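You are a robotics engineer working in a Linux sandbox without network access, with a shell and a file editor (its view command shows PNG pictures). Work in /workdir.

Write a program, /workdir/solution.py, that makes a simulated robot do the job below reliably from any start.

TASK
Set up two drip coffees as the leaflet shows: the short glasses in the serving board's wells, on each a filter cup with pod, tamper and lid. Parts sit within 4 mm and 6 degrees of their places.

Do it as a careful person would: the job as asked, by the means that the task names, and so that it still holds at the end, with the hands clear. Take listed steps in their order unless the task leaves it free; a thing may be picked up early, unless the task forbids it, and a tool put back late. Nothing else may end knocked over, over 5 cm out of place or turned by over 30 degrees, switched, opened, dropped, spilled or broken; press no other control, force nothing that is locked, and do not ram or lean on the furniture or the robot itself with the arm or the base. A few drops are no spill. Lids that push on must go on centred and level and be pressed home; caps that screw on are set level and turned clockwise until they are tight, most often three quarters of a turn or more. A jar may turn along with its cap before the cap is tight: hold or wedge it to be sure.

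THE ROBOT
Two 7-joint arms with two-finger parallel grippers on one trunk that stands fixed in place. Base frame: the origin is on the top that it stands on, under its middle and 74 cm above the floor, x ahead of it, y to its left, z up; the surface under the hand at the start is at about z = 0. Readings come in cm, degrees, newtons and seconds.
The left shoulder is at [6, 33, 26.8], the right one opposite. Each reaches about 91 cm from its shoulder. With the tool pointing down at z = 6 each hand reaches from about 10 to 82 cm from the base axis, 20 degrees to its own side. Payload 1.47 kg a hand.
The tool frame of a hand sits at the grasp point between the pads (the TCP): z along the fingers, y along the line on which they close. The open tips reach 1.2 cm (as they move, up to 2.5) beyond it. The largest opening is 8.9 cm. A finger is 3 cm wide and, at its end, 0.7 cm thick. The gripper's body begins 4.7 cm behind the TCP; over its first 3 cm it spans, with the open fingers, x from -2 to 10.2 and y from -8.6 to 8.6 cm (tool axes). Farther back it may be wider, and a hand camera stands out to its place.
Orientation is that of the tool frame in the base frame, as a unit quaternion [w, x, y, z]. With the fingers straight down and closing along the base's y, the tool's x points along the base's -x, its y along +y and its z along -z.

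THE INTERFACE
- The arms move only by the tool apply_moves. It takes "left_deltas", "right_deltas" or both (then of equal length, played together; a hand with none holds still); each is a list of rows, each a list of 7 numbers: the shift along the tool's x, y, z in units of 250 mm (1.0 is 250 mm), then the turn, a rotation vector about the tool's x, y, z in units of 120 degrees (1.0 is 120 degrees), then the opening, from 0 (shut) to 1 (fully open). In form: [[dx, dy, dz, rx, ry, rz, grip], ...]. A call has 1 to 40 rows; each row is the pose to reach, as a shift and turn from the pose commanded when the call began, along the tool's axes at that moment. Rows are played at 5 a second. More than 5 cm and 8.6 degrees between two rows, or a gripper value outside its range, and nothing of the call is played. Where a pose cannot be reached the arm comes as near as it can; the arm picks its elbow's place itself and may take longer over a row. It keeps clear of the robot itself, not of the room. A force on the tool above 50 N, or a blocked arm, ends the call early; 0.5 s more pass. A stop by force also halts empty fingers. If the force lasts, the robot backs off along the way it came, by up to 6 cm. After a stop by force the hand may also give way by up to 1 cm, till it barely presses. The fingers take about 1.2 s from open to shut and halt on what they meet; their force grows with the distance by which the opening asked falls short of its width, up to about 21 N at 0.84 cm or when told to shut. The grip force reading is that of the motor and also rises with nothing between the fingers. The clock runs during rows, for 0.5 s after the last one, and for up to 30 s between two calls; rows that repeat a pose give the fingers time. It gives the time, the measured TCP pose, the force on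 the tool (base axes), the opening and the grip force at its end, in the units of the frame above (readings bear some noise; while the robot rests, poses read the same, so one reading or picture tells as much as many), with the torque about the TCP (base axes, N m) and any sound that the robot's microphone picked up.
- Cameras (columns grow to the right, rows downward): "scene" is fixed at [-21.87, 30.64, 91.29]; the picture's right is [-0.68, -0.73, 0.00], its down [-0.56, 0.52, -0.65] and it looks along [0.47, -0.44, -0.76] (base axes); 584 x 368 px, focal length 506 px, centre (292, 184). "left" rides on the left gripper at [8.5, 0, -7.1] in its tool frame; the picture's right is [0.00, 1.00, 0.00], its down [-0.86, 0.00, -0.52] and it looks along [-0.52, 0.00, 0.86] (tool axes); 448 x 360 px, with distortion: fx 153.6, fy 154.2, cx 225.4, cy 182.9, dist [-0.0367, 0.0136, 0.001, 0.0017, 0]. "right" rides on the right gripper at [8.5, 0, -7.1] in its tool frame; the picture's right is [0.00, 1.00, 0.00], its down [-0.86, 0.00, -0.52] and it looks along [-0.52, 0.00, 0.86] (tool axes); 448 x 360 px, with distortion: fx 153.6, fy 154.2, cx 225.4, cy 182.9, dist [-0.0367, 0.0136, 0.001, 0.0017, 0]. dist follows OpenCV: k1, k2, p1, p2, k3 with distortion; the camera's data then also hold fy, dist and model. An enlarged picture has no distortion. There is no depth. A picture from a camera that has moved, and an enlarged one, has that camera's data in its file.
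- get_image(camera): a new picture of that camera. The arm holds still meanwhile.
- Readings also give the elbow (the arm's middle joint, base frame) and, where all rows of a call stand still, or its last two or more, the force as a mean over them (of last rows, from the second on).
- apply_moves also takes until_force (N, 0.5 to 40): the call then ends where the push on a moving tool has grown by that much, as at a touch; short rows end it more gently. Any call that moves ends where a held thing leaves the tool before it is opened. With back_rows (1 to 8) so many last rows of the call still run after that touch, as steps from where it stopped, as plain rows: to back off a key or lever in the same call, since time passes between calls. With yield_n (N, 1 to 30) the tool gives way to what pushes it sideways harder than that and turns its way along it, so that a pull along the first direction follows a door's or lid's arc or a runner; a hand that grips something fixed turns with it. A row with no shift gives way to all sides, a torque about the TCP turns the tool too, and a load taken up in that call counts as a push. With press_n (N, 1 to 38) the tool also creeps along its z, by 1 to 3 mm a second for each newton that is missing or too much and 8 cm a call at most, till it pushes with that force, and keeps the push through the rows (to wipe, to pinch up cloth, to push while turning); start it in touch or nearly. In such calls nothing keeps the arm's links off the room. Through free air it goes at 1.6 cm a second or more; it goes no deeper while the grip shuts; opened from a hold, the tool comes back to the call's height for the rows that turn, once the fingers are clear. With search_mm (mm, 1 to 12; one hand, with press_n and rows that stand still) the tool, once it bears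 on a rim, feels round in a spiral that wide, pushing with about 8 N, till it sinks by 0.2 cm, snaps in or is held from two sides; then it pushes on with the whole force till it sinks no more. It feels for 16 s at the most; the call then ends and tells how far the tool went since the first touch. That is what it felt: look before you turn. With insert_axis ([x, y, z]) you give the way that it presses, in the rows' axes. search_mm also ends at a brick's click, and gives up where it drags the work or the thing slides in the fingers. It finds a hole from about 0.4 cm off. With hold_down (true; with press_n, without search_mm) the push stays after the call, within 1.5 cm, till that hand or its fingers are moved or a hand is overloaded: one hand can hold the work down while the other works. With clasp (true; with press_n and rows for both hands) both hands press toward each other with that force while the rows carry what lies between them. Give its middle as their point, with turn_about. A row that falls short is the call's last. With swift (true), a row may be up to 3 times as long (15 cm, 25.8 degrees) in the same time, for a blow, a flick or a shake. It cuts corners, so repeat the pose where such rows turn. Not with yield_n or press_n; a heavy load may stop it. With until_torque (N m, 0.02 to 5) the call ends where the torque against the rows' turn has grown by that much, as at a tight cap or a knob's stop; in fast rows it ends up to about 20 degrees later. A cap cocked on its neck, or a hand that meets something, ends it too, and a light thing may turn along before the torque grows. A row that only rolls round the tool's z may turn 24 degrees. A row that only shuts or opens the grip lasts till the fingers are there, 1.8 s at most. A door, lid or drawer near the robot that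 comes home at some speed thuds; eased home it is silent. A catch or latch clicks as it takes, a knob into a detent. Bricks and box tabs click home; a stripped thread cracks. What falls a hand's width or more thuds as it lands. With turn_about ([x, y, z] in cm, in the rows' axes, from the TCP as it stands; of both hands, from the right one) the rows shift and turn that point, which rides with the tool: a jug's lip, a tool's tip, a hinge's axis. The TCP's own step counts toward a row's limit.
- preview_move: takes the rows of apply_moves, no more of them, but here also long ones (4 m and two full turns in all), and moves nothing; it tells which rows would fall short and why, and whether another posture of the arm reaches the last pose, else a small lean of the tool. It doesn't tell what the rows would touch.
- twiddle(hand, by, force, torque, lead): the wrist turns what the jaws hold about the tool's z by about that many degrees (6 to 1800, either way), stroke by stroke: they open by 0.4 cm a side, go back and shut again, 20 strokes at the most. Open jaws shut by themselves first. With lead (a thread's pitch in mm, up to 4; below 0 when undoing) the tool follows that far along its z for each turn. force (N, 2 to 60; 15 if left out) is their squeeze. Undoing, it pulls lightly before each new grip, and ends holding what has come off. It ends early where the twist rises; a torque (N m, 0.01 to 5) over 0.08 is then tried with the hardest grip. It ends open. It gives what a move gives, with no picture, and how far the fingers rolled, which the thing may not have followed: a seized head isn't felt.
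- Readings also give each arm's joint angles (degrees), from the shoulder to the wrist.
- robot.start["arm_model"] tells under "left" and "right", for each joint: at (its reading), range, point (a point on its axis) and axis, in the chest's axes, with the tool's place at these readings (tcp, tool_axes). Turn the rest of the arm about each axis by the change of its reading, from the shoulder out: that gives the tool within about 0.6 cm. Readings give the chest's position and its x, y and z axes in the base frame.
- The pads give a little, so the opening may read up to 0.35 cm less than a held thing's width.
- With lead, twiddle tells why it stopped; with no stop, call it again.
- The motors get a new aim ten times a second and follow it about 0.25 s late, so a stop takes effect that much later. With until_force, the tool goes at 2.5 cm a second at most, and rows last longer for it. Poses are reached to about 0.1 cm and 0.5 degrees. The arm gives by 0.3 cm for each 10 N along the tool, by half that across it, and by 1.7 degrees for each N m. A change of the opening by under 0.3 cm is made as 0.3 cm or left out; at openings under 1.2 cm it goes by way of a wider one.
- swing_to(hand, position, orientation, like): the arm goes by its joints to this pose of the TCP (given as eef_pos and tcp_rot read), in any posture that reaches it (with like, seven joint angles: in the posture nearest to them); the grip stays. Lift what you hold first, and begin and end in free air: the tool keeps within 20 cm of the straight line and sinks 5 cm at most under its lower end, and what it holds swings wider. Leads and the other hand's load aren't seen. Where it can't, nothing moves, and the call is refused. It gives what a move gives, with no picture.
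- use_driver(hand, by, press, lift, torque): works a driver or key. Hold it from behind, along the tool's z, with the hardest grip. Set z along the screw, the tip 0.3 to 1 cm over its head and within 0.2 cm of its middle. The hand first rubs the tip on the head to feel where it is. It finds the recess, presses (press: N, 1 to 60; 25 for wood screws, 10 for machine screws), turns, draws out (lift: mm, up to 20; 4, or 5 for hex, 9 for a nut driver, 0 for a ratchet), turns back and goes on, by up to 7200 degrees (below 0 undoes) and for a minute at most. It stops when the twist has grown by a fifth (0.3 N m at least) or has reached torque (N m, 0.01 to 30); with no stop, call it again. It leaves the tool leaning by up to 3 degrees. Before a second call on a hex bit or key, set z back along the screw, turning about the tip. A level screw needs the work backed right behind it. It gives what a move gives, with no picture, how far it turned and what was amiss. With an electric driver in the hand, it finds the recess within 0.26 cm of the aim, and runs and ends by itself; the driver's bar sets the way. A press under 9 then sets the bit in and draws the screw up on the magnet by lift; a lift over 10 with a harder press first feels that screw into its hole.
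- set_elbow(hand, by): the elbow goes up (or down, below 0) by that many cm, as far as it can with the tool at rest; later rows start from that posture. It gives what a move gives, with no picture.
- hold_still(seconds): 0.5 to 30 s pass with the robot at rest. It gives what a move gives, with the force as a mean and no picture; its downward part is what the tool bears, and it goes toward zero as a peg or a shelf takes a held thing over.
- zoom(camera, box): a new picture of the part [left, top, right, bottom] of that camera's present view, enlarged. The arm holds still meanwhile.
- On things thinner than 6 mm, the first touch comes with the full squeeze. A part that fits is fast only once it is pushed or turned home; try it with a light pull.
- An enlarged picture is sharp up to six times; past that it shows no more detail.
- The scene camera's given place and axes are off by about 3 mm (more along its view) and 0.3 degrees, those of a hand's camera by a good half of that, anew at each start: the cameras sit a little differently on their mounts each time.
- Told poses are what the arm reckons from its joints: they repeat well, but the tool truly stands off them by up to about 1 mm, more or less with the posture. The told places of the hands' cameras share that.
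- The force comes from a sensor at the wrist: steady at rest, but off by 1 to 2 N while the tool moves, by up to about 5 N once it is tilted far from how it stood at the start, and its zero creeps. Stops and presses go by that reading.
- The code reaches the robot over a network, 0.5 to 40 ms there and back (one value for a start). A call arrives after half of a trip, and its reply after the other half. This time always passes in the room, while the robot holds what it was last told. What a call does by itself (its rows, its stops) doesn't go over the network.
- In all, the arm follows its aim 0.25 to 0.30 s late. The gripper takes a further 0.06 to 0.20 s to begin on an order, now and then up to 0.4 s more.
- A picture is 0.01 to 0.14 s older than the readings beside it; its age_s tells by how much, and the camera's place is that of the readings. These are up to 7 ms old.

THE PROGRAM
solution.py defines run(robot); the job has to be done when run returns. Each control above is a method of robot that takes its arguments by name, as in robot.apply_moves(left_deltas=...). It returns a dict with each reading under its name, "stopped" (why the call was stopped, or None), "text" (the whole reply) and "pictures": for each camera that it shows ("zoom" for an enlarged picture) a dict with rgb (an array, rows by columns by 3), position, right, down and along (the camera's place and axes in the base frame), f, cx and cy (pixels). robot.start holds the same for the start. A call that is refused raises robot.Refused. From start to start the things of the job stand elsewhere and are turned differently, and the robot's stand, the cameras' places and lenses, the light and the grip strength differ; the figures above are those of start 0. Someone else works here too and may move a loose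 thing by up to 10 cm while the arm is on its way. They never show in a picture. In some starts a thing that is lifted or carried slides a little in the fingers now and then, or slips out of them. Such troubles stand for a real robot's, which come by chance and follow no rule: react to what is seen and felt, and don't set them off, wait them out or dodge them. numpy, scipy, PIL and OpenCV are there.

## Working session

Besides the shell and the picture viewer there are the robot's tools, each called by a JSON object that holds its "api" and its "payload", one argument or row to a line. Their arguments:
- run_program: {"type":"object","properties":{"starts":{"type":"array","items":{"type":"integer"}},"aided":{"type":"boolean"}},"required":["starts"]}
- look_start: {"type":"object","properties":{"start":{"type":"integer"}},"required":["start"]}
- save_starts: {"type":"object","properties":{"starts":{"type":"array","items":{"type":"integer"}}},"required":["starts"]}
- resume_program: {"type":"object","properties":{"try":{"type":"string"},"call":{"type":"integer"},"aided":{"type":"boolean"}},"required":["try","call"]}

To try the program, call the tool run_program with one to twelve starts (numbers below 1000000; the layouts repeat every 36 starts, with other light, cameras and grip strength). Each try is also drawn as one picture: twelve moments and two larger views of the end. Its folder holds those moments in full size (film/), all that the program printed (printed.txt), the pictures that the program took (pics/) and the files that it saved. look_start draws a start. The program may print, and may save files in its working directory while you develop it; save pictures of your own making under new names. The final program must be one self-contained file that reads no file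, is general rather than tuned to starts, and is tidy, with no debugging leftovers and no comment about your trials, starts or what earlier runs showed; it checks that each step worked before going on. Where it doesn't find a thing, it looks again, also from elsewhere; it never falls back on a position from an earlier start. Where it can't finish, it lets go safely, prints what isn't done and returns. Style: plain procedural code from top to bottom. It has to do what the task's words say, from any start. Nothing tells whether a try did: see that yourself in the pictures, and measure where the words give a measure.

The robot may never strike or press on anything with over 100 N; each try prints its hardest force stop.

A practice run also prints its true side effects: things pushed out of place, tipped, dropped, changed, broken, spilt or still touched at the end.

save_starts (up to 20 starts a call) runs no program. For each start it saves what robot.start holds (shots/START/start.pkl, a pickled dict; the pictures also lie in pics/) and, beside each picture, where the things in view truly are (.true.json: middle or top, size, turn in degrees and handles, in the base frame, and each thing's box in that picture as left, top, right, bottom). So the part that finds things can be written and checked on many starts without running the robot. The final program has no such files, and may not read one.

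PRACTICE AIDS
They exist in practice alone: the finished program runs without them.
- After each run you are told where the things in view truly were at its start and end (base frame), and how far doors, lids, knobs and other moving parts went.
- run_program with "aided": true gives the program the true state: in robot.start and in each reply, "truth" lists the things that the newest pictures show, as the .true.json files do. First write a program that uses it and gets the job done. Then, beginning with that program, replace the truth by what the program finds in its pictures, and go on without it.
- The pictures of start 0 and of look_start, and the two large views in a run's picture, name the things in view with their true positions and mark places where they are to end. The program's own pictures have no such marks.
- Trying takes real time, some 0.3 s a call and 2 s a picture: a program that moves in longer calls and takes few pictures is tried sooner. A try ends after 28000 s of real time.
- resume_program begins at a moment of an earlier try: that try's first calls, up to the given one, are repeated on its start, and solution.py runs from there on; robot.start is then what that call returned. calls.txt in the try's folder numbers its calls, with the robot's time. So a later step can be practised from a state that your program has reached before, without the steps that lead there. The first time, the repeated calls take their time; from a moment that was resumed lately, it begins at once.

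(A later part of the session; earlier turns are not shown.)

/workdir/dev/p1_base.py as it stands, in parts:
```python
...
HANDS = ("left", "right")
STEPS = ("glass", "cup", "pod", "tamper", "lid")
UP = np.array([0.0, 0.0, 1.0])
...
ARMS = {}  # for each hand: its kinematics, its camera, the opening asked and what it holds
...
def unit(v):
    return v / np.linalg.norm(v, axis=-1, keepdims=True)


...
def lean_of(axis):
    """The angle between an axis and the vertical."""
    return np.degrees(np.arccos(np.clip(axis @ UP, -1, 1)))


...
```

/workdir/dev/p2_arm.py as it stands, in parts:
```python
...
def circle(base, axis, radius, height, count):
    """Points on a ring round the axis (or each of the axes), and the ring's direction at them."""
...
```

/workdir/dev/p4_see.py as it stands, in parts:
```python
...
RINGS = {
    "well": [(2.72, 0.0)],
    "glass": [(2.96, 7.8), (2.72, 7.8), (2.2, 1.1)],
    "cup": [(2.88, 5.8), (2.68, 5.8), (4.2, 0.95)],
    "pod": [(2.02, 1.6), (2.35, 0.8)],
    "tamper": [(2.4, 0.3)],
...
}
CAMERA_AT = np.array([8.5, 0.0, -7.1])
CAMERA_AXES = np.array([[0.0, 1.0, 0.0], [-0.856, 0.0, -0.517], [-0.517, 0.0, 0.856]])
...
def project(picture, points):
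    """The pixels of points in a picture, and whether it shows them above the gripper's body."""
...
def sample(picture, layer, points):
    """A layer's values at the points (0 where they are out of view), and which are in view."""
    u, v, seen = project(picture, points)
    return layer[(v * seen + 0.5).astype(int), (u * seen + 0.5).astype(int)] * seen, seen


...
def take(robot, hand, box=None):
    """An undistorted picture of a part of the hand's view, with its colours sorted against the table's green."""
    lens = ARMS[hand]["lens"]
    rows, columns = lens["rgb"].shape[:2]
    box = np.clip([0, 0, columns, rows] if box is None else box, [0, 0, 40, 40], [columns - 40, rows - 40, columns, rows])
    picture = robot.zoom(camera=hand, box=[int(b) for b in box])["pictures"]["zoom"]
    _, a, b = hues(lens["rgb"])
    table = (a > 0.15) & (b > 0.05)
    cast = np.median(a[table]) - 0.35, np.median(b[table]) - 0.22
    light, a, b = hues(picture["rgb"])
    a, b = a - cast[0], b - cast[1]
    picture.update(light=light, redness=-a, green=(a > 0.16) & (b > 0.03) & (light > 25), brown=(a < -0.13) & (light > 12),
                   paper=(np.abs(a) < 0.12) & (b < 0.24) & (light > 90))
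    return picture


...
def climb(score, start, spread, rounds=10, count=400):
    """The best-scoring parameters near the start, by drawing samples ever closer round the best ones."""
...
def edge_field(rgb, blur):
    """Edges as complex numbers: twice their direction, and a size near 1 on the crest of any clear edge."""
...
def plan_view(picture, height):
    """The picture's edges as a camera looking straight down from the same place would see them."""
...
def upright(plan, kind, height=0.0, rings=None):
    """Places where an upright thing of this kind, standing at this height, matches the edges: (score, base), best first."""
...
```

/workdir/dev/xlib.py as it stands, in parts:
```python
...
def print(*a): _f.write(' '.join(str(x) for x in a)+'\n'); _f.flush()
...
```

```bash
cd /workdir && for s in 16 8 2; do grep -E "room|survey" runs/009_start$s/dev.log | cut -c1-700; python3 - <<EOF
import json
p=json.load(open('runs/009_start$s/pics.json'))
T={}
for x in p:
    for t in x['truth'] or []: T[t['name']]=t
for n,t in T.items(): print('   ',n,t.get('centre'),t.get('yaw'),t.get('size'))
print(len(p))
EOF
done; ls runs/009_start16/pics | head; cat tmp/mont.py
```

```text
[  14.0] room {'at': array([59.83076563, 18.84932401,  0.        ]), 'yaw': np.float64(91.8036299461652)} {'at': array([ 3.17656834, 49.17023571,  0.        ]), 'yaw': np.float64(86.3036299461652)} {'at': array([54.69843948, -3.31099749,  0.        ]), 'yaw': np.float64(-4.447783771735158)}
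[  17.7] survey 372 uncovered [] [('right', [27.0, -15.0, 33.0], np.int64(155)), ('right', [66.0, -11.0, 33.0], np.int64(112)), ('right', [22.0, 12.0, 33.0], np.int64(47)), ('left', [22.0, -12.0, 33.0], np.int64(36)), ('left', [66.0, 11.0, 33.0], np.int64(15)), ('right', [16.0, -7.0, 33.0], np.int64(4)), ('right', [48.0, -57.0, 33.0], np.int64(2)), ('right', [6.0, 15.0, 33.0], np.int64(1))]
    serving board [54.6, -3.2, 1.2] -5.0 [25.0, 11.6, 2.4]
    short glass [73.4, -18.6, 3.9] -6.0 [6.0, 5.8, 7.8]
    filter cup [85.2, -24.0, 2.9] 70.0 [8.4, 8.4, 5.8]
    coffee pod [61.1, -17.3, 0.8] 120.0 [4.7, 4.7, 1.6]
    coffee tamper [82.2, -0.1, 1.5] 176.0 [4.8, 4.8, 2.9]
    filter lid [73.2, 10.2, 1.5] 58.0 [6.2, 6.2, 3.0]
    coffee leaflet [59.8, 28.6, 13.3] 3.0 [42.0, 19.3, 26.5]
34
[  13.9] room {'at': array([61.0721069, -5.7456007,  0.       ]), 'yaw': np.float64(-84.59517402718424)} {'at': array([ 12.09644596, -43.90142651,  -0.        ]), 'yaw': np.float64(-74.59517402718424)} {'at': array([57.38906465, 17.39779386,  0.        ]), 'yaw': np.float64(17.396510347683012)}
[  18.7] survey 401 uncovered [] [('right', [47.0, 16.0, 33.0], np.int64(151)), ('left', [6.0, 15.0, 33.0], np.int64(82)), ('left', [64.0, 33.0, 33.0], np.int64(78)), ('left', [-2.0, -14.0, 33.0], np.int64(45)), ('right', [22.0, 12.0, 33.0], np.int64(30)), ('right', [61.0, -1.0, 33.0], np.int64(8)), ('left', [43.0, 2.0, 33.0], np.int64(5)), ('left', [24.0, 30.0, 33.0], np.int64(2))]
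    serving board [57.3, 17.4, 1.2] -163.0 [25.0, 11.6, 2.4]
    short glass [37.1, 14.3, 3.9] -97.0 [6.0, 5.8, 7.8]
    filter cup [24.8, 10.6, 2.9] -116.0 [8.4, 8.4, 5.8]
    coffee pod [38.6, 26.2, 0.8] 21.0 [4.7, 4.7, 1.6]
    coffee tamper [59.8, 3.6, 1.5] -123.0 [4.8, 4.8, 2.9]
    filter lid [41.3, -0.6, 1.5] 84.0 [6.2, 6.2, 3.0]
    coffee leaflet [62.2, -15.1, 13.3] -175.0 [42.0, 19.3, 26.5]
27
[  15.0] room {'at': array([ 52.50049978, -26.0774879 ,   0.        ]), 'yaw': np.float64(-4.838990019367702)} {'at': array([79.20589236,  5.06789233,  0.        ]), 'yaw': np.float64(3.661009980632298)} {'at': array([ 20.84470895, -26.84350075,   0.        ]), 'yaw': np.float64(77.14809485890382)}
[  20.5] survey 414 uncovered [] [('left', [27.0, 15.0, 33.0], np.int64(162)), ('left', [28.0, -27.0, 33.0], np.int64(108)), ('right', [35.0, 17.0, 33.0], np.int64(60)), ('right', [51.0, -49.0, 33.0], np.int64(35)), ('left', [51.0, 17.0, 33.0], np.int64(19)), ('left', [15.0, 17.0, 33.0], np.int64(16)), ('right', [6.0, -61.0, 33.0], np.int64(7)), ('left', [26.0, -22.0, 33.0], np.int64(4)), ('right', [26.0, 22.0, 33.0], np.int64(2)), ('left', [53.0, 25.0, 33.0], np.int64(1))]
    serving board [20.7, -26.8, 1.2] -102.0 [25.0, 11.6, 2.4]
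    short glass [43.6, -54.6, 3.9] 68.0 [6.0, 5.8, 7.8]
    filter cup [30.1, -58.7, 2.9] -7.0 [8.4, 8.4, 5.8]
    coffee pod [37.4, -42.9, 0.8] 82.0 [4.7, 4.7, 1.6]
    coffee tamper [12.6, -46.4, 1.5] 109.0 [4.8, 4.8, 2.9]
    filter lid [44.2, -32.9, 1.5] 83.0 [6.2, 6.2, 3.0]
    coffee leaflet [62.0, -26.7, 13.3] -95.0 [42.0, 19.3, 26.5]
42
000_left.json
000_left.png
000_right.json
000_right.png
000_scene.json
000_scene.png
002_zoom.json
002_zoom.png
004_zoom.json
004_zoom.png
import sys
from PIL import Image
def mont(files,out,cols=3,scale=1):
    ims=[Image.open(f).convert('RGB') for f in files]
    w=max(i.width for i in ims);h=max(i.height for i in ims)
    rows=(len(ims)+cols-1)//cols
    W=Image.new('RGB',(w*cols,h*rows))
    for k,i in enumerate(ims): W.paste(i,((k%cols)*w,(k//cols)*h))
    if scale!=1: W=W.resize((int(W.width*scale),int(W.height*scale)),Image.LANCZOS)
    W.save(out)
if __name__=='__main__':
    mont(sys.argv[4:],sys.argv[1],int(sys.argv[2]),float(sys.argv[3]))
```

```bash
cd /workdir && python3 tmp/mont.py tmp/m.png 7 0.45 runs/009_start2/pics/*_zoom.png && python3 -c "
from PIL import Image;print(Image.open('tmp/m.png').size, Image.open('runs/009_start2/pics/019_zoom.png').size)"; cat runs/009_start2/pics/019_zoom.json; python3 -c "
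import json;p=json.load(open('runs/009_start2/pics.json'));print(p[8])" | cut -c1-1500
```

```text
(1411, 966) (448, 358)
{"position": [60.17, 23.46, 41.54], "right": [-0.1732, -0.9849, 0.0005], "down": [-0.9283, 0.1635, 0.3339], "along": [-0.329, 0.0573, -0.9426], "f": 441.8, "cx": 535.6, "cy": 291.4, "age_s": 0.024}{'n': 9, 'call': 19, 'hand': 'left', 'by': ['take', 'survey', 'run', 'run', '<module>'], 'truth': [{'name': 'serving board', 'centre': [20.7, -26.8, 1.2], 'size': [25.0, 11.6, 2.4], 'yaw': -102.0, 'tilt': 0, 'foot_top_z': [0.0, 2.4]}, {'name': 'short glass', 'centre': [36.6, -20.1, 3.9], 'size': [6.0, 5.8, 7.8], 'yaw': 24.0, 'tilt': 0, 'foot_top_z': [0.0, 7.8]}, {'name': 'filter cup', 'centre': [21.4, 14.0, 2.9], 'size': [8.4, 8.4, 5.8], 'yaw': -71.0, 'tilt': 0, 'foot_top_z': [0.0, 5.8]}, {'name': 'coffee pod', 'centre': [35.5, -1.6, 0.8], 'size': [4.7, 4.7, 1.6], 'yaw': -51.0, 'tilt': 0, 'foot_top_z': [0.0, 1.6]}, {'name': 'coffee tamper', 'centre': [35.2, 12.7, 1.5], 'size': [4.8, 4.8, 2.9], 'yaw': 27.0, 'tilt': 0, 'foot_top_z': [0.0, 2.9]}, {'name': 'filter lid', 'centre': [17.0, -0.7, 1.5], 'size': [6.2, 6.2, 3.0], 'yaw': 174.0, 'tilt': 0, 'foot_top_z': [0.0, 3.0]}, {'name': 'short glass', 'centre': [43.6, -54.6, 3.9], 'size': [6.0, 5.8, 7.8], 'yaw': 68.0, 'tilt': 0, 'foot_top_z': [0.0, 7.8]}, {'name': 'filter cup', 'centre': [30.1, -58.7, 2.9], 'size': [8.4, 8.4, 5.8], 'yaw': -7.0, 'tilt': 0, 'foot_top_z': [0.0, 5.8]}, {'name': 'coffee pod', 'centre': [37.4, -42.9, 0.8], 'size': [4.7, 4.7, 1.6], 'yaw': 82.0, 'tilt': 0, 'foot_top_z': [0.0, 1.6]}, {'name': 'coffee tamper', 'centre': [12.6, -46.4, 1.5], 'size': [4.8, 4.8, 2.9], 'yaw': 109.0, 'tilt': 0, 'foot_top_z': [0.0, 2.9]}, {'name': 'filter lid', 'centre': [44.2, -32.9, 1.5], 'size': [6.2, 6.2, 3.0],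 'yaw': 83.0, 'tilt
```

View /workdir/tmp/m.png

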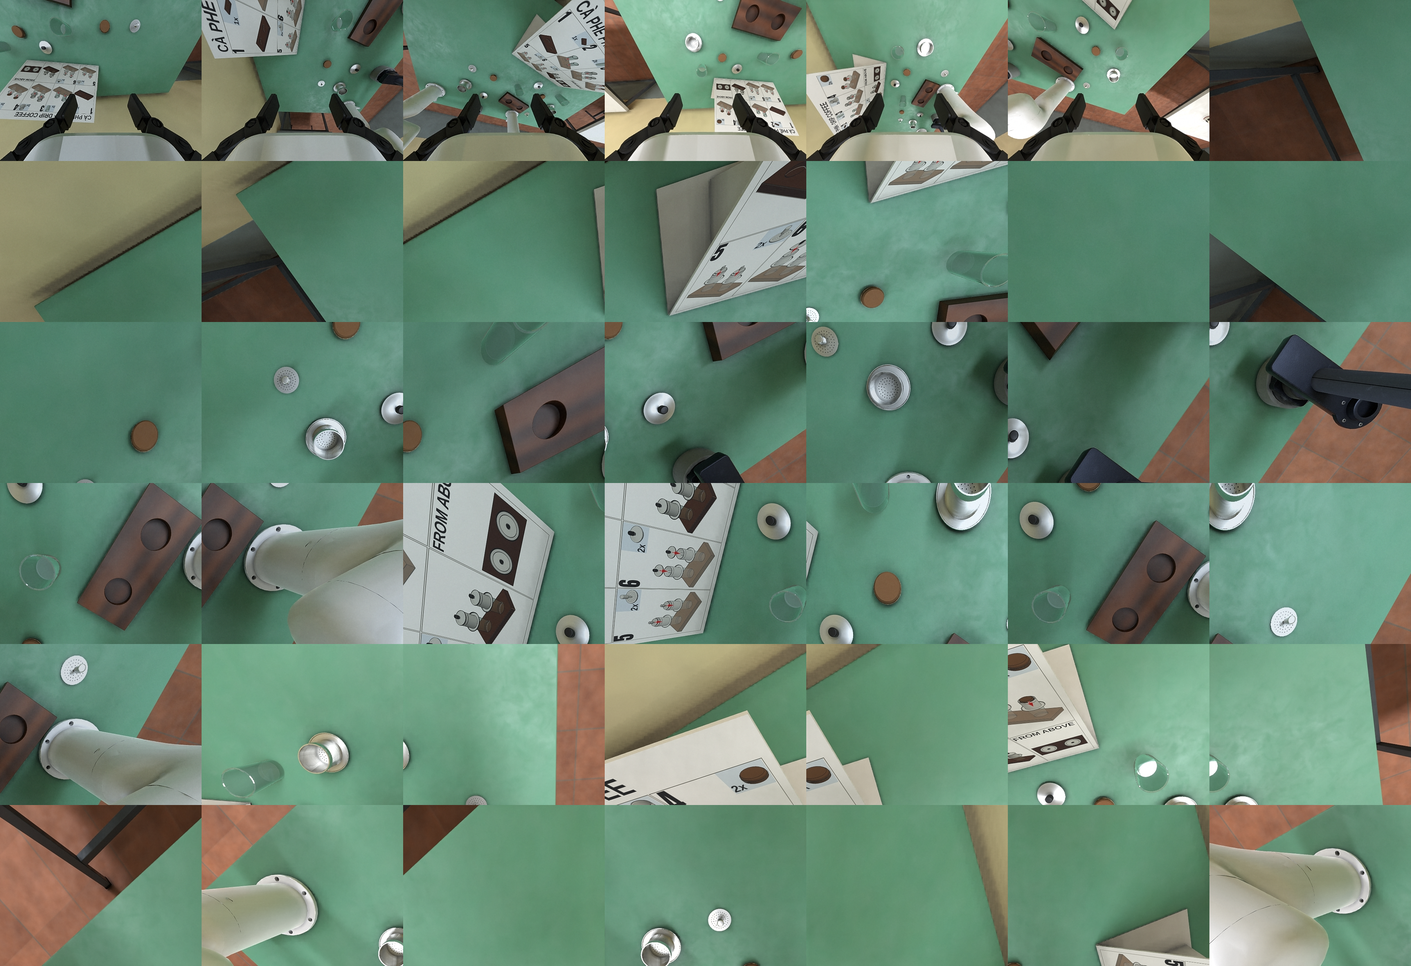

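```bash
cd /workdir && cat > tmp/off.py <<'EOF'
import json,glob,numpy as np,cv2,pickle,os,sys
from PIL import Image
for f in sorted(glob.glob('/workdir/dev/p[0-9]_*.py')): exec(open(f).read())
def dbg(*a): pass
KIND={'short glass':'glass','filter cup':'cup','coffee pod':'pod','coffee tamper':'tamper','filter lid':'lid'}
def loadpic(base):
    p=json.load(open(base+'.json')); 
    for k in ('position','right','down','along'): p[k]=np.array(p[k])
    p['rgb']=np.array(Image.open(base+'.png').convert('RGB')); return p
class Fake:
    def __init__(s,p): s.p=p
    def zoom(s,**k): return {'pictures':{'zoom':s.p}}
def run_pics(run,by=None):
    L=json.load(open(f'{run}/pics.json'))
    for h in HANDS: ARMS.setdefault(h,{})['lens']=loadpic(f'{run}/pics/000_{h}')
    for x in L:
        if by and not set(by)&set(x['by']): continue
        base=f"{run}/pics/{x['call']:03d}_zoom"
        x['file']=base+'.png'
        yield x,take(Fake(loadpic(base)),x['hand'])
def tparts(truth):
    return [(KIND[t['name']],np.array([*t['centre'][:2],t['foot_top_z'][0]]),t) for t in truth or [] if t['name'] in KIND]
EOF
cat > tmp/d1.py <<'EOF'
exec(open('/workdir/tmp/off.py').read())
import time
for run in sorted(glob.glob('runs/009_*')):
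    L=json.load(open(run+'/pics.json')); T={}
    for x in L:
        for k,a,t in tparts(x['truth']): T[(k,)+tuple(a.round(0))]=(k,a)
    T=list(T.values()); print(run,len(T))
    t0=time.time()
    for x,p in run_pics(run,['survey']):
        plan=plan_view(p,0)
        res={k:upright(plan,k) for k in STEPS}
        for k,a in T:
            pts=circle(a,UP,RINGS[k][0][0],RINGS[k][0][1],12)[0]
            if project(p,pts)[2].mean()>0.7:
                row=[]
                for kk in STEPS:
                    c=[(s,np.linalg.norm(b-a)) for s,b in res[kk] if np.linalg.norm(b-a)<(0.8 if kk==k else 4)]
                    row.append(f"{kk[:3]}{'*' if kk==k else ' '}{c[0][0]:.2f}({c[0][1]:.1f})" if c else f"{kk[:3]}{'*' if kk==k else ' '} -       ")
                print(x['call'],k.ljust(6),' '.join(row),'lean %.0f'%lean_of(unit(p['position']-a)))
        for kk in STEPS:
            for s,b in res[kk]:
                if s>0.35 and min(np.linalg.norm(b-a) for _,a in T)>4: print('     false',x['call'],kk,round(s,2),b.round(1))
    print(time.time()-t0)
EOF
python3 tmp/d1.py
```

```text
runs/009_start16 10Traceback (most recent call last):
  File "/workdir/tmp/d1.py", line 9, in <module>
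    for x,p in run_pics(run,['survey']):
               ~~~~~~~~^^^^^^^^^^^^^^^^
  File "<string>", line 20, in run_pics
  File "<string>", line 7, in loadpic
FileNotFoundError: [Errno 2] No such file or directory: 'runs/009_start16/pics/015_zoom.json'
```

```bash
cd /workdir && ls runs/009_start16/pics/*zoom.png | xargs -n1 basename | tr '\n' ' '; echo; python3 -c "
import json;print([x['call'] for x in json.load(open('runs/009_start16/pics.json'))])"; head -30 runs/009_start16/calls.txt; ls runs/009_start16/pics | sed -n 1,60p | tr '\n' ' '
```

```text
002_zoom.png 004_zoom.png 007_zoom.png 009_zoom.png 011_zoom.png 014_zoom.png 018_zoom.png 019_zoom.png 020_zoom.png 022_zoom.png 023_zoom.png 024_zoom.png 025_zoom.png 029_zoom.png 031_zoom.png 032_zoom.png 033_zoom.png 034_zoom.png 035_zoom.png 036_zoom.png 038_zoom.png 039_zoom.png 040_zoom.png 041_zoom.png 042_zoom.png 043_zoom.png 049_zoom.png 050_zoom.png 051_zoom.png 052_zoom.png 054_zoom.png 056_zoom.png 057_zoom.png 059_zoom.png 
[2, 4, 6, 8, 10, 12, 15, 16, 17, 19, 20, 21, 22, 25, 27, 28, 29, 30, 31, 32, 34, 35, 36, 37, 38, 39, 44, 45, 46, 47, 48, 50, 51, 53]
1 1.2 s apply_moves
2 1.2 s zoom
3 3.9 s swing_to
4 4.0 s zoom
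5 6.9 s swing_to
6 6.9 s zoom
7 8.2 s apply_moves
8 8.2 s zoom
9 11.1 s swing_to
10 11.1 s zoom
11 14.0 s swing_to
12 14.0 s zoom
13 17.7 s swing_to
14 19.9 s swing_to
15 19.9 s zoom
16 19.9 s zoom
17 19.9 s zoom
18 21.6 s swing_to
19 21.6 s zoom
20 21.7 s zoom
21 21.7 s zoom
22 21.7 s zoom
23 23.8 s swing_to
24 25.3 s swing_to
25 25.3 s zoom
26 27.0 s swing_to
27 27.0 s zoom
28 27.0 s zoom
29 27.0 s zoom
30 27.1 s zoom
000_left.json 000_left.png 000_right.json 000_right.png 000_scene.json 000_scene.png 002_zoom.json 002_zoom.png 004_zoom.json 004_zoom.png 007_zoom.json 007_zoom.png 009_zoom.json 009_zoom.png 011_zoom.json 011_zoom.png 014_zoom.json 014_zoom.png 018_zoom.json 018_zoom.png 019_zoom.json 019_zoom.png 020_zoom.json 020_zoom.png 022_zoom.json 022_zoom.png 023_zoom.json 023_zoom.png 024_zoom.json 024_zoom.png 025_zoom.json 025_zoom.png 029_zoom.json 029_zoom.png 031_zoom.json 031_zoom.png 032_zoom.json 032_zoom.png 033_zoom.json 033_zoom.png 034_zoom.json 034_zoom.png 035_zoom.json 035_zoom.png 036_zoom.json 036_zoom.png 038_zoom.json 038_zoom.png 039_zoom.json 039_zoom.png 040_zoom.json 040_zoom.png 041_zoom.json 041_zoom.png 042_zoom.json 042_zoom.png 043_zoom.json 043_zoom.png 049_zoom.json 049_zoom.png 
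```

```bash
cd /workdir && python3 - <<'EOF'
s=open('tmp/off.py').read()
s=s.replace("""    for x in L:
        if by""","""    files=sorted(glob.glob(f'{run}/pics/*_zoom.png'),key=lambda f:int(os.path.basename(f).split('_')[0]))
    for x,f in zip(L,files):
        if by""").replace("""base=f"{run}/pics/{x['call']:03d}_zoom\"""","base=f[:-4]; x['call']=os.path.basename(base)[:-5]")
open('tmp/off.py','w').write(s)
EOF
python3 tmp/d1.py
```

```text
runs/009_start16 10
     false 019 pod 0.39 [72.5 24.6  0. ]
     false 019 pod 0.37 [79.1 25.   0. ]
     false 019 tamper 0.36 [72.4 25.4  0. ]
     false 019 lid 0.36 [73.6 47.4  0. ]
     false 019 lid 0.36 [66.7 25.   0. ]
020 tamper gla 0.16(0.8) cup 0.20(1.6) pod 0.56(0.2) tam*0.89(0.2) lid 0.30(0.9) lean 17
023 pod    gla 0.39(0.9) cup 0.47(1.2) pod*0.76(0.3) tam 0.86(0.2) lid 0.65(0.4) lean 13
023 tamper gla  -        cup 0.18(3.2) pod 0.57(0.5) tam*0.90(0.2) lid 0.31(0.3) lean 34
029 pod    gla 0.26(0.5) cup  -        pod*0.54(0.1) tam 0.81(1.1) lid 0.60(0.5) lean 46
031 lid    gla 0.50(3.1) cup 0.46(2.2) pod 0.46(1.2) tam 0.46(1.3) lid*0.88(0.1) lean 24
     false 031 pod 0.41 [72.8 27.   0. ]
     false 031 pod 0.39 [78.6 27.3  0. ]
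     false 031 tamper 0.49 [79.1 28.2  0. ]
     false 031 tamper 0.48 [72.5 28.1  0. ]
032 glass  gla*0.47(0.1) cup 0.32(1.4) pod 0.25(0.6) tam 0.37(0.4) lid  -        lean 29
032 lid    gla 0.45(3.2) cup 0.44(2.2) pod 0.43(1.2) tam 0.43(1.3) lid*0.91(0.1) lean 24
     false 032 pod 0.35 [60.1 -3.1  0. ]
     false 032 tamper 0.42 [60. -3.  0.]
     false 032 tamper 0.35 [47.7 -2.3  0. ]
     false 032 lid 0.53 [54.2 12.6  0. ]
033 tamper gla 0.18(1.4) cup 0.23(1.8) pod 0.55(0.3) tam*0.86(0.3) lid 0.36(0.6) lean 17
034 glass  gla*0.60(0.2) cup 0.31(1.0) pod 0.71(0.3) tam 0.75(0.4) lid 0.44(2.4) lean 13
034 pod    gla 0.26(1.2) cup 0.40(1.8) pod*0.62(0.1) tam 0.77(0.4) lid 0.57(0.1) lean 19
     false 034 pod 0.53 [60.8 -3.9  0. ]
     false 034 tamper 0.71 [60.2 -3.6  0. ]
     false 034 tamper 0.37 [64.9 -3.7  0. ]
035 cup    gla 0.48(1.0) cup*0.52(0.3) pod 0.37(3.7) tam 0.46(0.6) lid 0.66(3.1) lean 25
     false 035 tamper 0.38 [ 88.3 -27.4   0. ]
036 glass  gla*0.58(0.3) cup 0.31(1.1) pod 0.66(0.3) tam 0.64(0.3) lid 0.44(2.4) lean 13
036 cup    gla 0.42(0.9) cup*0.42(0.2) pod 0.35(0.3) tam 0.46(0.5) lid 0.48(3.1) lean 25
038 tamper gla 0.15(0.7) cup 0.24(1.9) pod 0.54(0.2) tam*0.88(0.3) lid 0.39(0.4) lean 23
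038 lid    gla 0.18(1.1) cup 0.40(3.6) pod 0.47(1.1) tam 0.48(1.3) lid*0.89(0.1) lean 35
     false 038 glass 0.43 [30.8 13.5  0. ]
040 tamper gla 0.16(0.7) cup 0.23(1.9) pod 0.54(0.2) tam*0.88(0.3) lid 0.36(0.3) lean 23
     false 040 pod 0.6 [48.7 -2.4  0. ]
     false 040 tamper 0.69 [49.  -2.4  0. ]
     false 040 lid 0.4 [49.3 -2.7  0. ]
041 pod    gla 0.46(1.8) cup 0.49(1.4) pod*0.71(0.2) tam 0.82(0.1) lid 0.67(0.5) lean 12
042 pod    gla 0.28(0.8) cup 0.30(3.6) pod* -        tam 0.83(1.2) lid 0.53(0.1) lean 35
043 cup    gla 0.46(0.8) cup*0.51(0.3) pod 0.33(0.9) tam 0.42(0.6) lid 0.63(2.7) lean 23
052 tamper gla  -        cup 0.18(2.2) pod 0.51(0.2) tam*0.82(0.3) lid 0.31(0.8) lean 23
052 lid    gla 0.50(1.0) cup 0.49(0.5) pod 0.32(1.5) tam 0.37(1.1) lid*0.90(0.2) lean 8
054 glass  gla*0.56(0.5) cup 0.31(2.5) pod 0.43(0.3) tam 0.55(0.1) lid 0.26(0.5) lean 39
054 tamper gla  -        cup 0.17(1.8) pod 0.49(0.3) tam*0.79(0.3) lid 0.29(0.8) lean 23
     false 054 pod 0.47 [48.6 -2.7  0. ]
     false 054 pod 0.45 [61.2 -3.7  0. ]
     false 054 tamper 0.66 [49.7 -3.3  0. ]
     false 054 tamper 0.53 [62.6 -4.5  0. ]
     false 054 tamper 0.35 [65.9  7.3  0. ]
     false 054 lid 0.52 [64.7  6.9  0. ]
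     false 054 lid 0.43 [49.6 -3.8  0. ]
     false 054 lid 0.38 [62.6 -4.3  0. ]
     false 056 tamper 0.44 [-13.2  -5.7   0. ]
057 pod    gla 0.32(1.2) cup 0.36(1.3) pod*0.63(0.1) tam 0.81(0.4) lid 0.52(0.2) lean 14
7.26542329788208
runs/009_start2 10
026 pod    gla 0.27(0.2) cup 0.31(3.5) pod*0.62(0.1) tam 0.81(0.5) lid 0.54(0.7) lean 33
     false 026 lid 0.44 [ 32.5 -26.8   0. ]
030 pod    gla 0.34(1.8) cup 0.40(1.4) pod*0.71(0.1) tam 0.81(0.1) lid 0.59(0.2) lean 17
031 cup    gla 0.41(0.9) cup*0.64(0.1) pod 0.40(0.0) tam 0.50(0.4) lid 0.69(1.5) lean 16
031 tamper gla 0.26(0.2) cup 0.17(0.3) pod 0.44(0.1) tam*0.91(0.1) lid 0.31(0.4) lean 4
032 pod    gla 0.17(0.1) cup 0.26(2.0) pod*0.47(0.1) tam 0.52(0.2) lid 0.34(0.4) lean 17
     false 032 pod 0.47 [ 22.3 -20.3   0. ]
     false 032 tamper 0.63 [ 21.9 -21.6   0. ]
     false 032 lid 0.38 [ 21.5 -21.5   0. ]
033 lid    gla 0.34(3.7) cup 0.40(2.6) pod 0.39(1.4) tam 0.44(0.7) lid*0.89(0.2) lean 25
035 cup    gla 0.46(0.2) cup*0.65(0.0) pod 0.41(0.4) tam 0.57(0.1) lid 0.77(0.6) lean 5
035 tamper gla 0.16(0.7) cup 0.21(1.9) pod 0.60(0.3) tam*0.88(0.1) lid 0.34(0.2) lean 22
     false 035 pod 0.38 [7.4 2.  0. ]
     false 035 tamper 0.42 [7.4 1.4 0. ]
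     false 037 pod 0.37 [7.7 2.4 0. ]
     false 037 tamper 0.49 [-17.8  -4.2   0. ]
     false 037 tamper 0.38 [6.9 2.1 0. ]
     false 037 lid 0.39 [-16.6  -3.7   0. ]
040 glass  gla*0.63(0.1) cup 0.32(0.9) pod 0.49(0.2) tam 0.53(0.1) lid 0.48(2.5) lean 15
     false 040 pod 0.56 [ 22.4 -20.6   0. ]
     false 040 pod 0.49 [ 19.2 -32.7   0. ]
     false 040 tamper 0.67 [ 22.1 -20.2   0. ]
     false 040 tamper 0.66 [ 19.5 -32.6   0. ]
     false 040 lid 0.38 [ 21.7 -20.3   0. ]
     false 040 lid 0.37 [ 26.5 -17.    0. ]
     false 041 pod 0.49 [ 19.2 -32.4   0. ]
     false 041 tamper 0.61 [ 19.4 -32.5   0. ]
043 lid    gla 0.33(2.5) cup 0.33(1.5) pod 0.42(1.4) tam 0.41(1.5) lid*0.61(0.2) lean 19
     false 043 pod 0.37 [ 57.8 -39.    0. ]
     false 043 pod 0.36 [ 56.8 -44.8   0. ]
     false 043 tamper 0.45 [ 57.6 -45.5   0. ]
     false 043 tamper 0.44 [ 58.9 -39.    0. ]
044 glass  gla*0.58(0.2) cup 0.35(1.1) pod 0.42(0.1) tam 0.41(0.2) lid 0.57(3.2) lean 20
044 lid    gla 0.51(2.5) cup 0.47(1.5) pod 0.43(1.5) tam 0.42(1.5) lid*0.86(0.1) lean 19
045 pod    gla 0.33(1.3) cup 0.40(1.6) pod*0.69(0.2) tam 0.82(0.3) lid 0.56(0.5) lean 16
045 lid    gla 0.33(2.4) cup 0.33(1.5) pod 0.41(1.3) tam 0.39(1.4) lid*0.61(0.1) lean 19
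046 glass  gla*0.58(0.1) cup 0.33(1.1) pod 0.44(0.1) tam 0.49(0.3) lid 0.54(3.1) lean 20
046 lid    gla 0.49(2.5) cup 0.45(1.6) pod 0.43(1.5) tam 0.44(1.6) lid*0.92(0.1) lean 19
     false 046 pod 0.57 [ 22.3 -20.6   0. ]
     false 046 pod 0.47 [ 19.3 -32.3   0. ]
     false 046 tamper 0.65 [ 22.3 -20.1   0. ]
     false 046 tamper 0.63 [ 19.4 -32.4   0. ]
     false 046 lid 0.37 [ 21.7 -20.1   0. ]
047 tamper gla 0.15(0.5) cup 0.17(2.7) pod 0.56(0.6) tam*0.88(0.3) lid 0.30(1.3) lean 28
048 tamper gla  -        cup 0.17(2.7) pod 0.56(0.6) tam*0.91(0.3) lid 0.26(1.3) lean 28
     false 048 pod 0.46 [ 19.2 -32.5   0. ]
     false 048 tamper 0.57 [ 19.2 -32.6   0. ]
052 glass  gla*0.59(0.5) cup 0.33(1.9) pod 0.43(1.2) tam 0.51(0.8) lid 0.37(0.5) lean 44
052 cup    gla 0.37(1.9) cup*0.69(0.3) pod 0.41(1.8) tam 0.50(0.1) lid 0.71(3.1) lean 32
     false 052 pod 0.41 [ 34.1 -57.6   0. ]
     false 052 tamper 0.52 [ 34.5 -57.5   0. ]
     false 052 lid 0.56 [ 50.9 -52.    0. ]
057 glass  gla*0.52(0.3) cup 0.26(1.3) pod 0.55(0.4) tam 0.63(0.4) lid 0.51(3.3) lean 19
057 lid    gla  -        cup 0.34(3.0) pod 0.35(2.8) tam 0.36(1.5) lid*0.69(0.3) lean 29
     false 058 lid 0.37 [ 37.7 -91.5   0. ]
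     false 058 lid 0.35 [ 43.7 -91.    0. ]
     false 061 tamper 0.4 [25.8 55.7  0. ]
064 cup    gla 0.37(1.2) cup*0.50(0.2) pod 0.39(0.6) tam 0.43(0.6) lid 0.57(2.4) lean 25
064 tamper gla 0.22(0.8) cup 0.23(1.4) pod 0.57(0.2) tam*0.90(0.3) lid 0.39(0.5) lean 15
9.445080995559692
runs/009_start8 10
020 cup    gla 0.42(1.0) cup*0.63(0.1) pod 0.35(0.2) tam 0.43(0.1) lid 0.65(2.0) lean 20
021 pod    gla 0.31(3.2) cup 0.46(2.5) pod*0.65(0.2) tam 0.80(0.2) lid 0.67(0.8) lean 21
021 tamper gla 0.31(1.1) cup 0.28(1.3) pod 0.53(0.2) tam*0.87(0.2) lid 0.43(0.3) lean 11
022 cup    gla 0.33(0.9) cup*0.48(0.1) pod 0.36(0.1) tam 0.45(0.1) lid 0.53(1.9) lean 20
022 tamper gla 0.28(1.1) cup 0.23(1.8) pod 0.53(0.2) tam*0.90(0.2) lid 0.37(0.3) lean 11
022 lid    gla 0.42(2.6) cup 0.44(1.8) pod 0.34(1.2) tam 0.38(1.3) lid*0.94(0.1) lean 19
     false 022 pod 0.73 [63.1 19.3  0. ]
     false 022 pod 0.36 [51.2 15.2  0. ]
     false 022 tamper 0.78 [62.9 18.7  0. ]
     false 022 tamper 0.49 [50.9 14.9  0. ]
     false 022 tamper 0.36 [66.9 21.2  0. ]
     false 022 lid 0.36 [64.  19.5  0. ]
023 glass  gla*0.57(0.3) cup 0.38(1.1) pod 0.46(0.8) tam 0.51(0.5) lid 0.28(0.1) lean 29
     false 023 lid 0.59 [81.3  7.1  0. ]
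027 pod    gla 0.35(1.0) cup 0.29(2.1) pod*0.60(0.4) tam 0.63(0.2) lid 0.42(1.3) lean 12
031 glass  gla*0.61(0.2) cup 0.36(1.0) pod 0.46(0.3) tam 0.48(0.4) lid 0.51(3.4) lean 20
     false 031 pod 0.5 [63.6 19.2  0. ]
     false 031 tamper 0.6 [63.4 19.4  0. ]
     false 031 lid 0.38 [68.4 16.8  0. ]
035 pod    gla 0.32(1.6) cup 0.44(1.9) pod*0.66(0.2) tam 0.79(0.1) lid 0.66(0.4) lean 19
036 lid    gla 0.48(2.1) cup 0.47(1.3) pod 0.39(1.2) tam 0.41(1.3) lid*0.84(0.2) lean 15
     false 036 pod 0.57 [63.4 18.9  0. ]
     false 036 pod 0.35 [67.8 21.4  0. ]
     false 036 tamper 0.73 [64.2 18.9  0. ]
     false 036 tamper 0.36 [68.5 21.1  0. ]
     false 036 lid 0.37 [64.  19.3  0. ]
037 glass  gla*0.51(0.2) cup 0.35(1.0) pod 0.48(0.2) tam 0.51(0.2) lid 0.57(3.4) lean 21
037 pod    gla 0.30(1.9) cup 0.40(1.8) pod*0.63(0.2) tam 0.75(0.1) lid 0.59(0.3) lean 19
037 tamper gla  -        cup 0.23(1.9) pod 0.56(0.1) tam*0.90(0.3) lid 0.35(0.3) lean 25
     false 037 pod 0.56 [63.4 18.8  0. ]
     false 037 pod 0.55 [51.6 15.3  0. ]
     false 037 tamper 0.71 [64.1 18.8  0. ]
     false 037 tamper 0.65 [51.6 15.3  0. ]
     false 037 lid 0.37 [63.7 19.1  0. ]
     false 037 lid 0.37 [51.7 14.9  0. ]
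038 glass  gla*0.58(0.4) cup 0.30(2.2) pod 0.47(0.3) tam 0.51(0.2) lid 0.35(0.7) lean 35
038 tamper gla  -        cup 0.17(2.8) pod 0.47(0.3) tam*0.87(0.4) lid 0.34(0.4) lean 33
     false 038 pod 0.56 [63.4 18.9  0. ]
     false 038 tamper 0.72 [64.2 18.8  0. ]
     false 038 tamper 0.35 [68.5 21.2  0. ]
     false 038 lid 0.45 [86.3  8.9  0. ]
     false 038 lid 0.37 [63.7 19.1  0. ]
039 tamper gla 0.17(2.6) cup 0.25(2.0) pod 0.55(0.1) tam*0.88(0.3) lid 0.37(0.3) lean 25
     false 039 pod 0.55 [63.5 19.   0. ]
     false 039 tamper 0.7 [64.2 18.8  0. ]
     false 039 lid 0.37 [63.6 19.1  0. ]
044 pod    gla 0.31(3.0) cup 0.38(2.2) pod*0.63(0.5) tam 0.76(0.7) lid 0.57(0.4) lean 21
045 glass  gla*0.52(0.2) cup 0.30(1.0) pod 0.45(0.3) tam 0.51(0.4) lid 0.42(3.1) lean 17
045 cup    gla 0.51(0.2) cup*0.66(0.2) pod 0.51(0.5) tam 0.64(0.3) lid 0.72(1.3) lean 11
046 glass  gla*0.59(0.2) cup 0.33(1.0) pod 0.45(0.3) tam 0.51(0.4) lid 0.49(3.1) lean 17
046 tamper gla  -        cup  -        pod 0.43(0.2) tam*0.77(0.3) lid 0.37(0.3) lean 42
046 lid    gla 0.20(1.8) cup 0.41(2.8) pod 0.43(0.9) tam 0.44(2.1) lid*0.90(0.2) lean 31
     false 046 glass 0.41 [38.9  2.7  0. ]
     false 046 pod 0.42 [52.3 15.5  0. ]
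     false 046 tamper 0.59 [52.7 15.2  0. ]
4.854572534561157
```

```bash
cd /workdir && cat > tmp/d2.py <<'EOF'
exec(open('/workdir/tmp/off.py').read())
LOOKS={
 'glass':[('green',1.8,7.8),('green',2.4,4),('green',3.8,0)],
 'cup':[('metal',2.2,5.8),('metal',3.6,.95),('green',5.0,0)],
 'pod':[('brown',1.5,1.6),('green',3.2,0)],
 'tamper':[('metal',1.8,.3),('green',3.0,0),('dark',.35,2.6)],
 'lid':[('metal',2.4,1.0),('dark',.35,2.6),('green',3.9,0)]}
out={k:([],[]) for k in STEPS}
for run in sorted(glob.glob('runs/009_*')):
    L=json.load(open(run+'/pics.json')); T={}
    for x in L:
        for k,a,t in tparts(x['truth']): T[(k,)+tuple(a.round(0))]=(k,a)
    T=list(T.values())
    for x,p in run_pics(run,['survey']):
        p['metal']=~p['green']&~p['brown']; p['dark']=p['light']<0.55*np.median(p['light'][p['green']]) if p['green'].any() else p['green']
        plan=plan_view(p,0)
        for k in STEPS:
            for s,b in upright(plan,k):
                if s<0.35: continue
                sh=[]
                for layer,r,h in LOOKS[k]:
                    v,seen=sample(p,p[layer],circle(b,UP,r,h,24)[0]); sh.append(v.sum()/max(seen.sum(),1))
                vis=project(p,circle(b,UP,*RINGS[k][0],24)[0])[2].mean()
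                true=any(kk==k and np.linalg.norm(a-b)<0.8 for kk,a in T)
                near=min(T,key=lambda t:np.linalg.norm(t[1]-b))
                out[k][true].append((s,*sh,vis,run[-2:]+'/'+x['call']+' '+near[0]+' %.1f'%np.linalg.norm(near[1]-b)))
for k in STEPS:
    A=np.array([r[:-1] for r in out[k][1]]); print(k,LOOKS[k],len(A)); print('  min',A.min(0).round(2),'p20',np.percentile(A,20,axis=0).round(2),'max',A.max(0).round(2))
    lo=A.min(0)*0.8
    for r in out[k][0]:
        if (np.array(r[1:-2])>=lo[1:-1]).all(): print('     false',np.round(r[:-1],2),r[-1])
EOF
python3 tmp/d2.py
```

```text
glass [('green', 1.8, 7.8), ('green', 2.4, 4), ('green', 3.8, 0)] 16
  min [0.44 0.62 0.71 1.   0.67] p20 [0.52 1.   0.96 1.   1.  ] max [0.63 1.   1.   1.   1.  ]
cup [('metal', 2.2, 5.8), ('metal', 3.6, 0.95), ('green', 5.0, 0)] 10
  min [0.42 1.   1.   0.74 0.71] p20 [0.5  1.   1.   0.75 0.78] max [0.69 1.   1.   1.   1.  ]
pod [('brown', 1.5, 1.6), ('green', 3.2, 0)] 15
  min [0.4  1.   0.75 0.58] p20 [0.59 1.   1.   0.97] max [0.76 1.   1.   1.  ]
     false [0.54 1.   1.   1.  ] 16/042 pod 0.8
     false [0.35 0.92 1.   0.54] t2/057 pod 1.3
tamper [('metal', 1.8, 0.3), ('green', 3.0, 0), ('dark', 0.35, 2.6)] 20
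  min [0.44 1.   0.92 0.   0.5 ] p20 [0.82 1.   1.   0.   1.  ] max [0.91 1.   1.   0.   1.  ]
     false [0.75 0.88 1.   0.   1.  ] 16/034 glass 0.4
     false [0.64 0.83 1.   0.   0.88] 16/036 glass 0.3
     false [0.4  1.   0.75 0.5  0.67] t2/035 lid 1.1
lid [('metal', 2.4, 1.0), ('dark', 0.35, 2.6), ('green', 3.9, 0)] 22
  min [0.35 1.   0.   1.   0.38] p20 [0.48 1.   0.43 1.   0.52] max [0.94 1.   1.   1.   1.  ]
```

```bash
cd /workdir && python3 - <<'EOF'
import pickle,numpy as np
for r in ('005','006','008'):
    L=pickle.load(open(f'runs/{r}_start0/log.pkl','rb'))
    print(r,[(i,x[0],x[1][0],None if x[2] is None else x[2]['rgb'].shape[:2],None if x[2] is None else round(x[2]['f'])) for i,x in enumerate(L)])
print(L[0][3].keys())
EOF
```

```text
005 [(0, 'mast', 'l', (360, 448), 154), (1, 'mast', 'l', (360, 448), 154), (2, 'mast', 'l', (360, 448), 154), (3, 'mast', 'l', (360, 448), 154), (4, 'glass', 'l', (358, 448), 463), (5, 'glass', 'l', (358, 448), 616), (6, 'glass', 'l', (360, 448), 154), (7, 'pod', 'l', (358, 448), 674), (8, 'pod', 'l', (358, 448), 702), (9, 'pod', 'l', (360, 448), 154), (10, 'tamper', 'l', (358, 448), 527), (11, 'tamper', 'l', (358, 448), 684), (12, 'tamper', 'l', (360, 448), 154), (13, 'lid', 'l', (358, 448), 607), (14, 'lid', 'l', (358, 448), 693), (15, 'lid', 'l', (360, 448), 154), (16, 'board', 'l', (358, 448), 229), (17, 'board', 'l', (358, 448), 238), (18, 'board', 'l', (360, 448), 154), (19, 'cup', 'l', (358, 448), 488), (20, 'cup', 'l', (358, 448), 652), (21, 'cup', 'l', (360, 448), 154)]
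006 [(0, 'mast', 'l', (360, 448), 154), (1, 'mast', 'l', (360, 448), 154), (2, 'mast', 'l', (360, 448), 154), (3, 'filter cup', 'l', (358, 448), 359), (4, 'filter cup', 'r', (358, 448), 738), (5, 'filter cup', 'r', (358, 448), 738), (6, 'filter cup', 'r', (358, 448), 643), (7, 'coffee tamper', 'l', (358, 448), 375), (8, 'coffee tamper', 'r', (358, 448), 738), (9, 'coffee tamper', 'r', (358, 448), 243), (10, 'coffee tamper', 'r', (358, 448), 738), (11, 'coffee tamper', 'r', (358, 448), 243), (12, 'coffee tamper', 'r', (358, 448), 643), (13, 'short glass', 'l', (358, 448), 362), (14, 'short glass', 'r', (358, 448), 738), (15, 'short glass', 'r', (358, 448), 738), (16, 'short glass', 'r', (358, 448), 643)]
008 [(0, 'filter cup', 'l', (358, 448), 432), (1, 'filter cup', 'r', (358, 448), 409), (2, 'filter cup', 'r', (358, 448), 654), (3, 'filter lid', 'l', (358, 448), 447), (4, 'filter lid', 'r', (358, 448), 409), (5, 'filter lid', 'r', (358, 448), 646), (6, 'coffee pod', 'l', (358, 448), 440), (7, 'coffee pod', 'r', (358, 448), 411), (8, 'coffee pod', 'r', (358, 448), 654), (9, 'coffee tamper', 'l', (358, 448), 447), (10, 'coffee tamper', 'r', (358, 448), 411), (11, 'coffee tamper', 'r', (358, 448), 646), (12, 'short glass', 'l', (358, 448), 436), (13, 'short glass', 'r', (358, 448), 409), (14, 'short glass', 'r', (358, 448), 654)]
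dict_keys(['stopped', 'text', 'clock', 'left_eef_pos', 'left_tcp_rot', 'left_force', 'left_wrist_torque', 'left_opening', 'left_finger_force', 'left_joint angles', 'left_elbow', 'right_eef_pos', 'right_tcp_rot', 'right_force', 'right_wrist_torque', 'right_opening', 'right_finger_force', 'right_joint angles', 'right_elbow', 'chest position', 'chest axes', 'truth', 'arm_model', 'left_mean force', 'right_mean force', "left joints allow a turn about the tool's z of"])
```

```bash
cd /workdir && cat >> dev/p4_see.py <<'EOF'


def share(picture, colour, base, radius, height):
    """How much of a level ring round this place shows the colour."""
    values, seen = sample(picture, picture[colour], circle(base, UP, radius, height, 24)[0])
    return values.sum() / max(seen.sum(), 1)


def sightings(picture):
    """The loose parts that a picture shows standing on the table."""
    plan, found = plan_view(picture, 0.0), []
    for kind, (usual, probes) in LOOKS.items():
        for score, at in upright(plan, kind):
            whole = project(picture, circle(at, UP, *RINGS[kind][0], 24)[0])[2].mean() > 0.65
            if whole and score > 0.68 * usual and all(share(picture, c, at, r, z) >= least for c, r, z, least in probes):
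                found.append(dict(kind=kind, at=at, score=score / usual))
    return found


def measure(picture, rings, base, axis, shift, tilt):
    """Fits rings to the picture's edges, near a given base and axis: the base and axis found, and how well they fit."""
    across = circle(np.zeros(3), axis, 1.0, 0.0, 4)[0][:2] * np.radians(1)
    spread = np.array([*np.broadcast_to(shift, 3), tilt, tilt])

    def score(tries, field):
        bases, axes = base + tries[:, :3], unit(axis + tries[:, 3:] @ across)
        points, along = (np.concatenate(x, 1) for x in zip(*(circle(bases, axes, r, z, 72) for r, z in rings)))
        (u, v, seen), (u2, v2, _) = project(picture, points), project(picture, points + 0.01 * along)
        normal = (v2 - v) - 1j * (u2 - u)
        real, imaginary = (cv2.remap(part, u.astype(np.float32), v.astype(np.float32), cv2.INTER_LINEAR) for part in field)
        match = ((real - 1j * imaginary) * normal**2).real / np.abs(normal) ** 2
        return (match * seen).mean(1) - 0.004 * np.square(tries / spread).sum(1)

    found = np.zeros(5)
    for blur, reach in ((3.5, 1.0), (1.3, 0.2)):
        edges = edge_field(picture["rgb"], blur)
        field = np.ascontiguousarray(edges.real), np.ascontiguousarray(edges.imag)
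        found, value = climb(lambda tries: score(tries, field), found, spread * reach, 12, 600)
    return base + found[:3], unit(axis + found[3:] @ across), value
EOF
python3 - <<'EOF'
s=open('/workdir/dev/p4_see.py').read()
s=s.replace('''CAMERA_AT =''','''# For each part, the usual match of its rings, and the colours on it and round it: (colour, radius, height, least share).
LOOKS = {
    "glass": (0.58, [("green", 2.5, 7.8, 0.5), ("green", 3.8, 0.0, 0.6)]),
    "cup": (0.56, [("metal", 2.2, 5.8, 0.8), ("metal", 3.6, 0.95, 0.7), ("green", 5.0, 0.0, 0.4)]),
    "pod": (0.64, [("brown", 1.5, 1.6, 0.9), ("green", 3.2, 0.0, 0.5)]),
    "tamper": (0.88, [("metal", 1.8, 0.3, 0.8), ("green", 3.0, 0.0, 0.7)]),
    "lid": (0.85, [("metal", 2.4, 1.0, 0.7), ("dark", 0.35, 2.6, 0.5), ("green", 3.9, 0.0, 0.55)]),
}
CAMERA_AT =''',1)
s=s.replace('''    picture.update(light=light, redness=-a, green=(a > 0.16) & (b > 0.03) & (light > 25), brown=(a < -0.13) & (light > 12),
                   paper=(np.abs(a) < 0.12) & (b < 0.24) & (light > 90))
    return picture''','''    green, brown = (a > 0.16) & (b > 0.03) & (light > 25), (a < -0.13) & (light > 12)
    dark = light < 0.6 * np.percentile(light, 60)
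    return dict(picture, green=green, brown=brown, metal=~green & ~brown, dark=dark,
                paper=(np.abs(a) < 0.12) & (b < 0.24) & (light > 90))''')
open('/workdir/dev/p4_see.py','w').write(s)
EOF
cat >> tmp/off.py <<'EOF'
def draw(p,rings,base,axis,col=(255,0,0),im=None):
    im=p['rgb'].copy() if im is None else im
    for r,z in rings:
        u,v,s=project(p,circle(base,axis,r,z,48)[0])
        for a,b in zip(u[s],v[s]): im[int(b+.5),int(a+.5)]=col; im[min(int(b+.5)+1,im.shape[0]-1),int(a+.5)]=col; im[int(b+.5),min(int(a+.5)+1,im.shape[1]-1)]=col
    return im
def grid(ims,cols,out,scale=1):
    h=max(i.shape[0] for i in ims); w=max(i.shape[1] for i in ims); rows=-(-len(ims)//cols)
    W=np.zeros((h*rows,w*cols,3),np.uint8)
    for k,i in enumerate(ims): W[k//cols*h:k//cols*h+i.shape[0],k%cols*w:k%cols*w+i.shape[1]]=i
    if scale!=1: W=cv2.resize(W,None,fx=scale,fy=scale,interpolation=cv2.INTER_AREA)
    Image.fromarray(W).save(out)
EOF
cat > tmp/d3.py <<'EOF'
exec(open('/workdir/tmp/off.py').read())
import time
ims=[]
for r,idx in (('008',(0,3,6,9,12)),('006',(3,7,13)),('005',(4,7,10,13,19))):
    L=pickle.load(open(f'runs/{r}_start0/log.pkl','rb'))
    for i in idx:
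        tag,h,p,R,truth=L[i]; k=KIND.get(tag,tag)
        for key in ('position','right','down','along'): p[key]=np.array(p[key])
        tcp=np.array(R[h+'_eef_pos'])
        c=[(a,t) for kk,a,t in tparts(truth) if kk==k]
        a,t=min(c,key=lambda x:np.linalg.norm(x[0][:2]-tcp[:2]))
        t0=time.time()
        for off in ([0,0,0],[.4,-.3,.3]):
            b,ax,s=measure(p,RINGS[k],a+off,UP,0.5,5)
            print(r,k.ljust(6),'err',(b-a).round(2),'tilt %.1f'%lean_of(ax),t['tilt'],'score %.2f'%s,'t %.2f'%(time.time()-t0))
        ims.append(draw(p,RINGS[k],b,ax))
grid(ims,4,'tmp/m.png',0.85)
EOF
python3 tmp/d3.py
```

```text
008 cup    err [-0.27  0.08 -0.25] tilt 0.2 0 score 0.57 t 0.40
008 cup    err [-0.27  0.08 -0.25] tilt 0.2 0 score 0.56 t 0.83
008 lid    err [-0.08  0.29 -0.36] tilt 0.8 0 score 0.55 t 0.13
008 lid    err [-0.08  0.29 -0.36] tilt 0.8 0 score 0.53 t 0.27
008 pod    err [-0.38  0.63 -0.6 ] tilt 4.4 0 score 0.59 t 0.26
008 pod    err [-0.37  0.62 -0.59] tilt 4.4 0 score 0.57 t 0.52
008 tamper err [-0.16  0.13 -0.1 ] tilt 2.4 0 score 0.55 t 0.13
008 tamper err [-0.15  0.13 -0.1 ] tilt 2.4 0 score 0.54 t 0.26
008 glass  err [-0.4   0.09 -0.28] tilt 0.7 0 score 0.52 t 0.40
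008 glass  err [-0.4   0.08 -0.28] tilt 0.7 0 score 0.50 t 0.80
006 cup    err [-0.25  0.11 -0.27] tilt 0.2 0 score 0.53 t 0.40
006 cup    err [-0.25  0.11 -0.26] tilt 0.2 0 score 0.51 t 0.83
006 tamper err [-0.1   0.09 -0.17] tilt 1.4 0 score 0.50 t 0.14
006 tamper err [-0.1   0.09 -0.16] tilt 1.4 0 score 0.49 t 0.27
006 glass  err [-0.44  0.03 -0.29] tilt 0.7 0 score 0.53 t 0.42
006 glass  err [0.31 0.34 0.07] tilt 2.7 0 score 0.40 t 0.82
005 glass  err [-0.16 -0.26 -0.24] tilt 0.2 0 score 0.61 t 0.40
005 glass  err [-0.16 -0.26 -0.24] tilt 0.2 0 score 0.60 t 0.81
005 pod    err [-0.08 -0.24  0.08] tilt 6.1 0 score 0.76 t 0.25
005 pod    err [-0.08 -0.24  0.08] tilt 6.1 0 score 0.76 t 0.51
005 tamper err [ 0.16 -0.16 -0.09] tilt 1.4 0 score 0.95 t 0.13
005 tamper err [ 0.16 -0.16 -0.09] tilt 1.5 0 score 0.95 t 0.26
005 lid    err [ 0.16 -0.22 -0.32] tilt 0.6 0 score 0.95 t 0.14
005 lid    err [ 0.16 -0.22 -0.32] tilt 0.6 0 score 0.94 t 0.27
005 cup    err [ 0.08 -0.21 -0.15] tilt 2.9 0 score 0.66 t 0.42
005 cup    err [ 0.08 -0.21 -0.15] tilt 2.9 0 score 0.65 t 0.83
```

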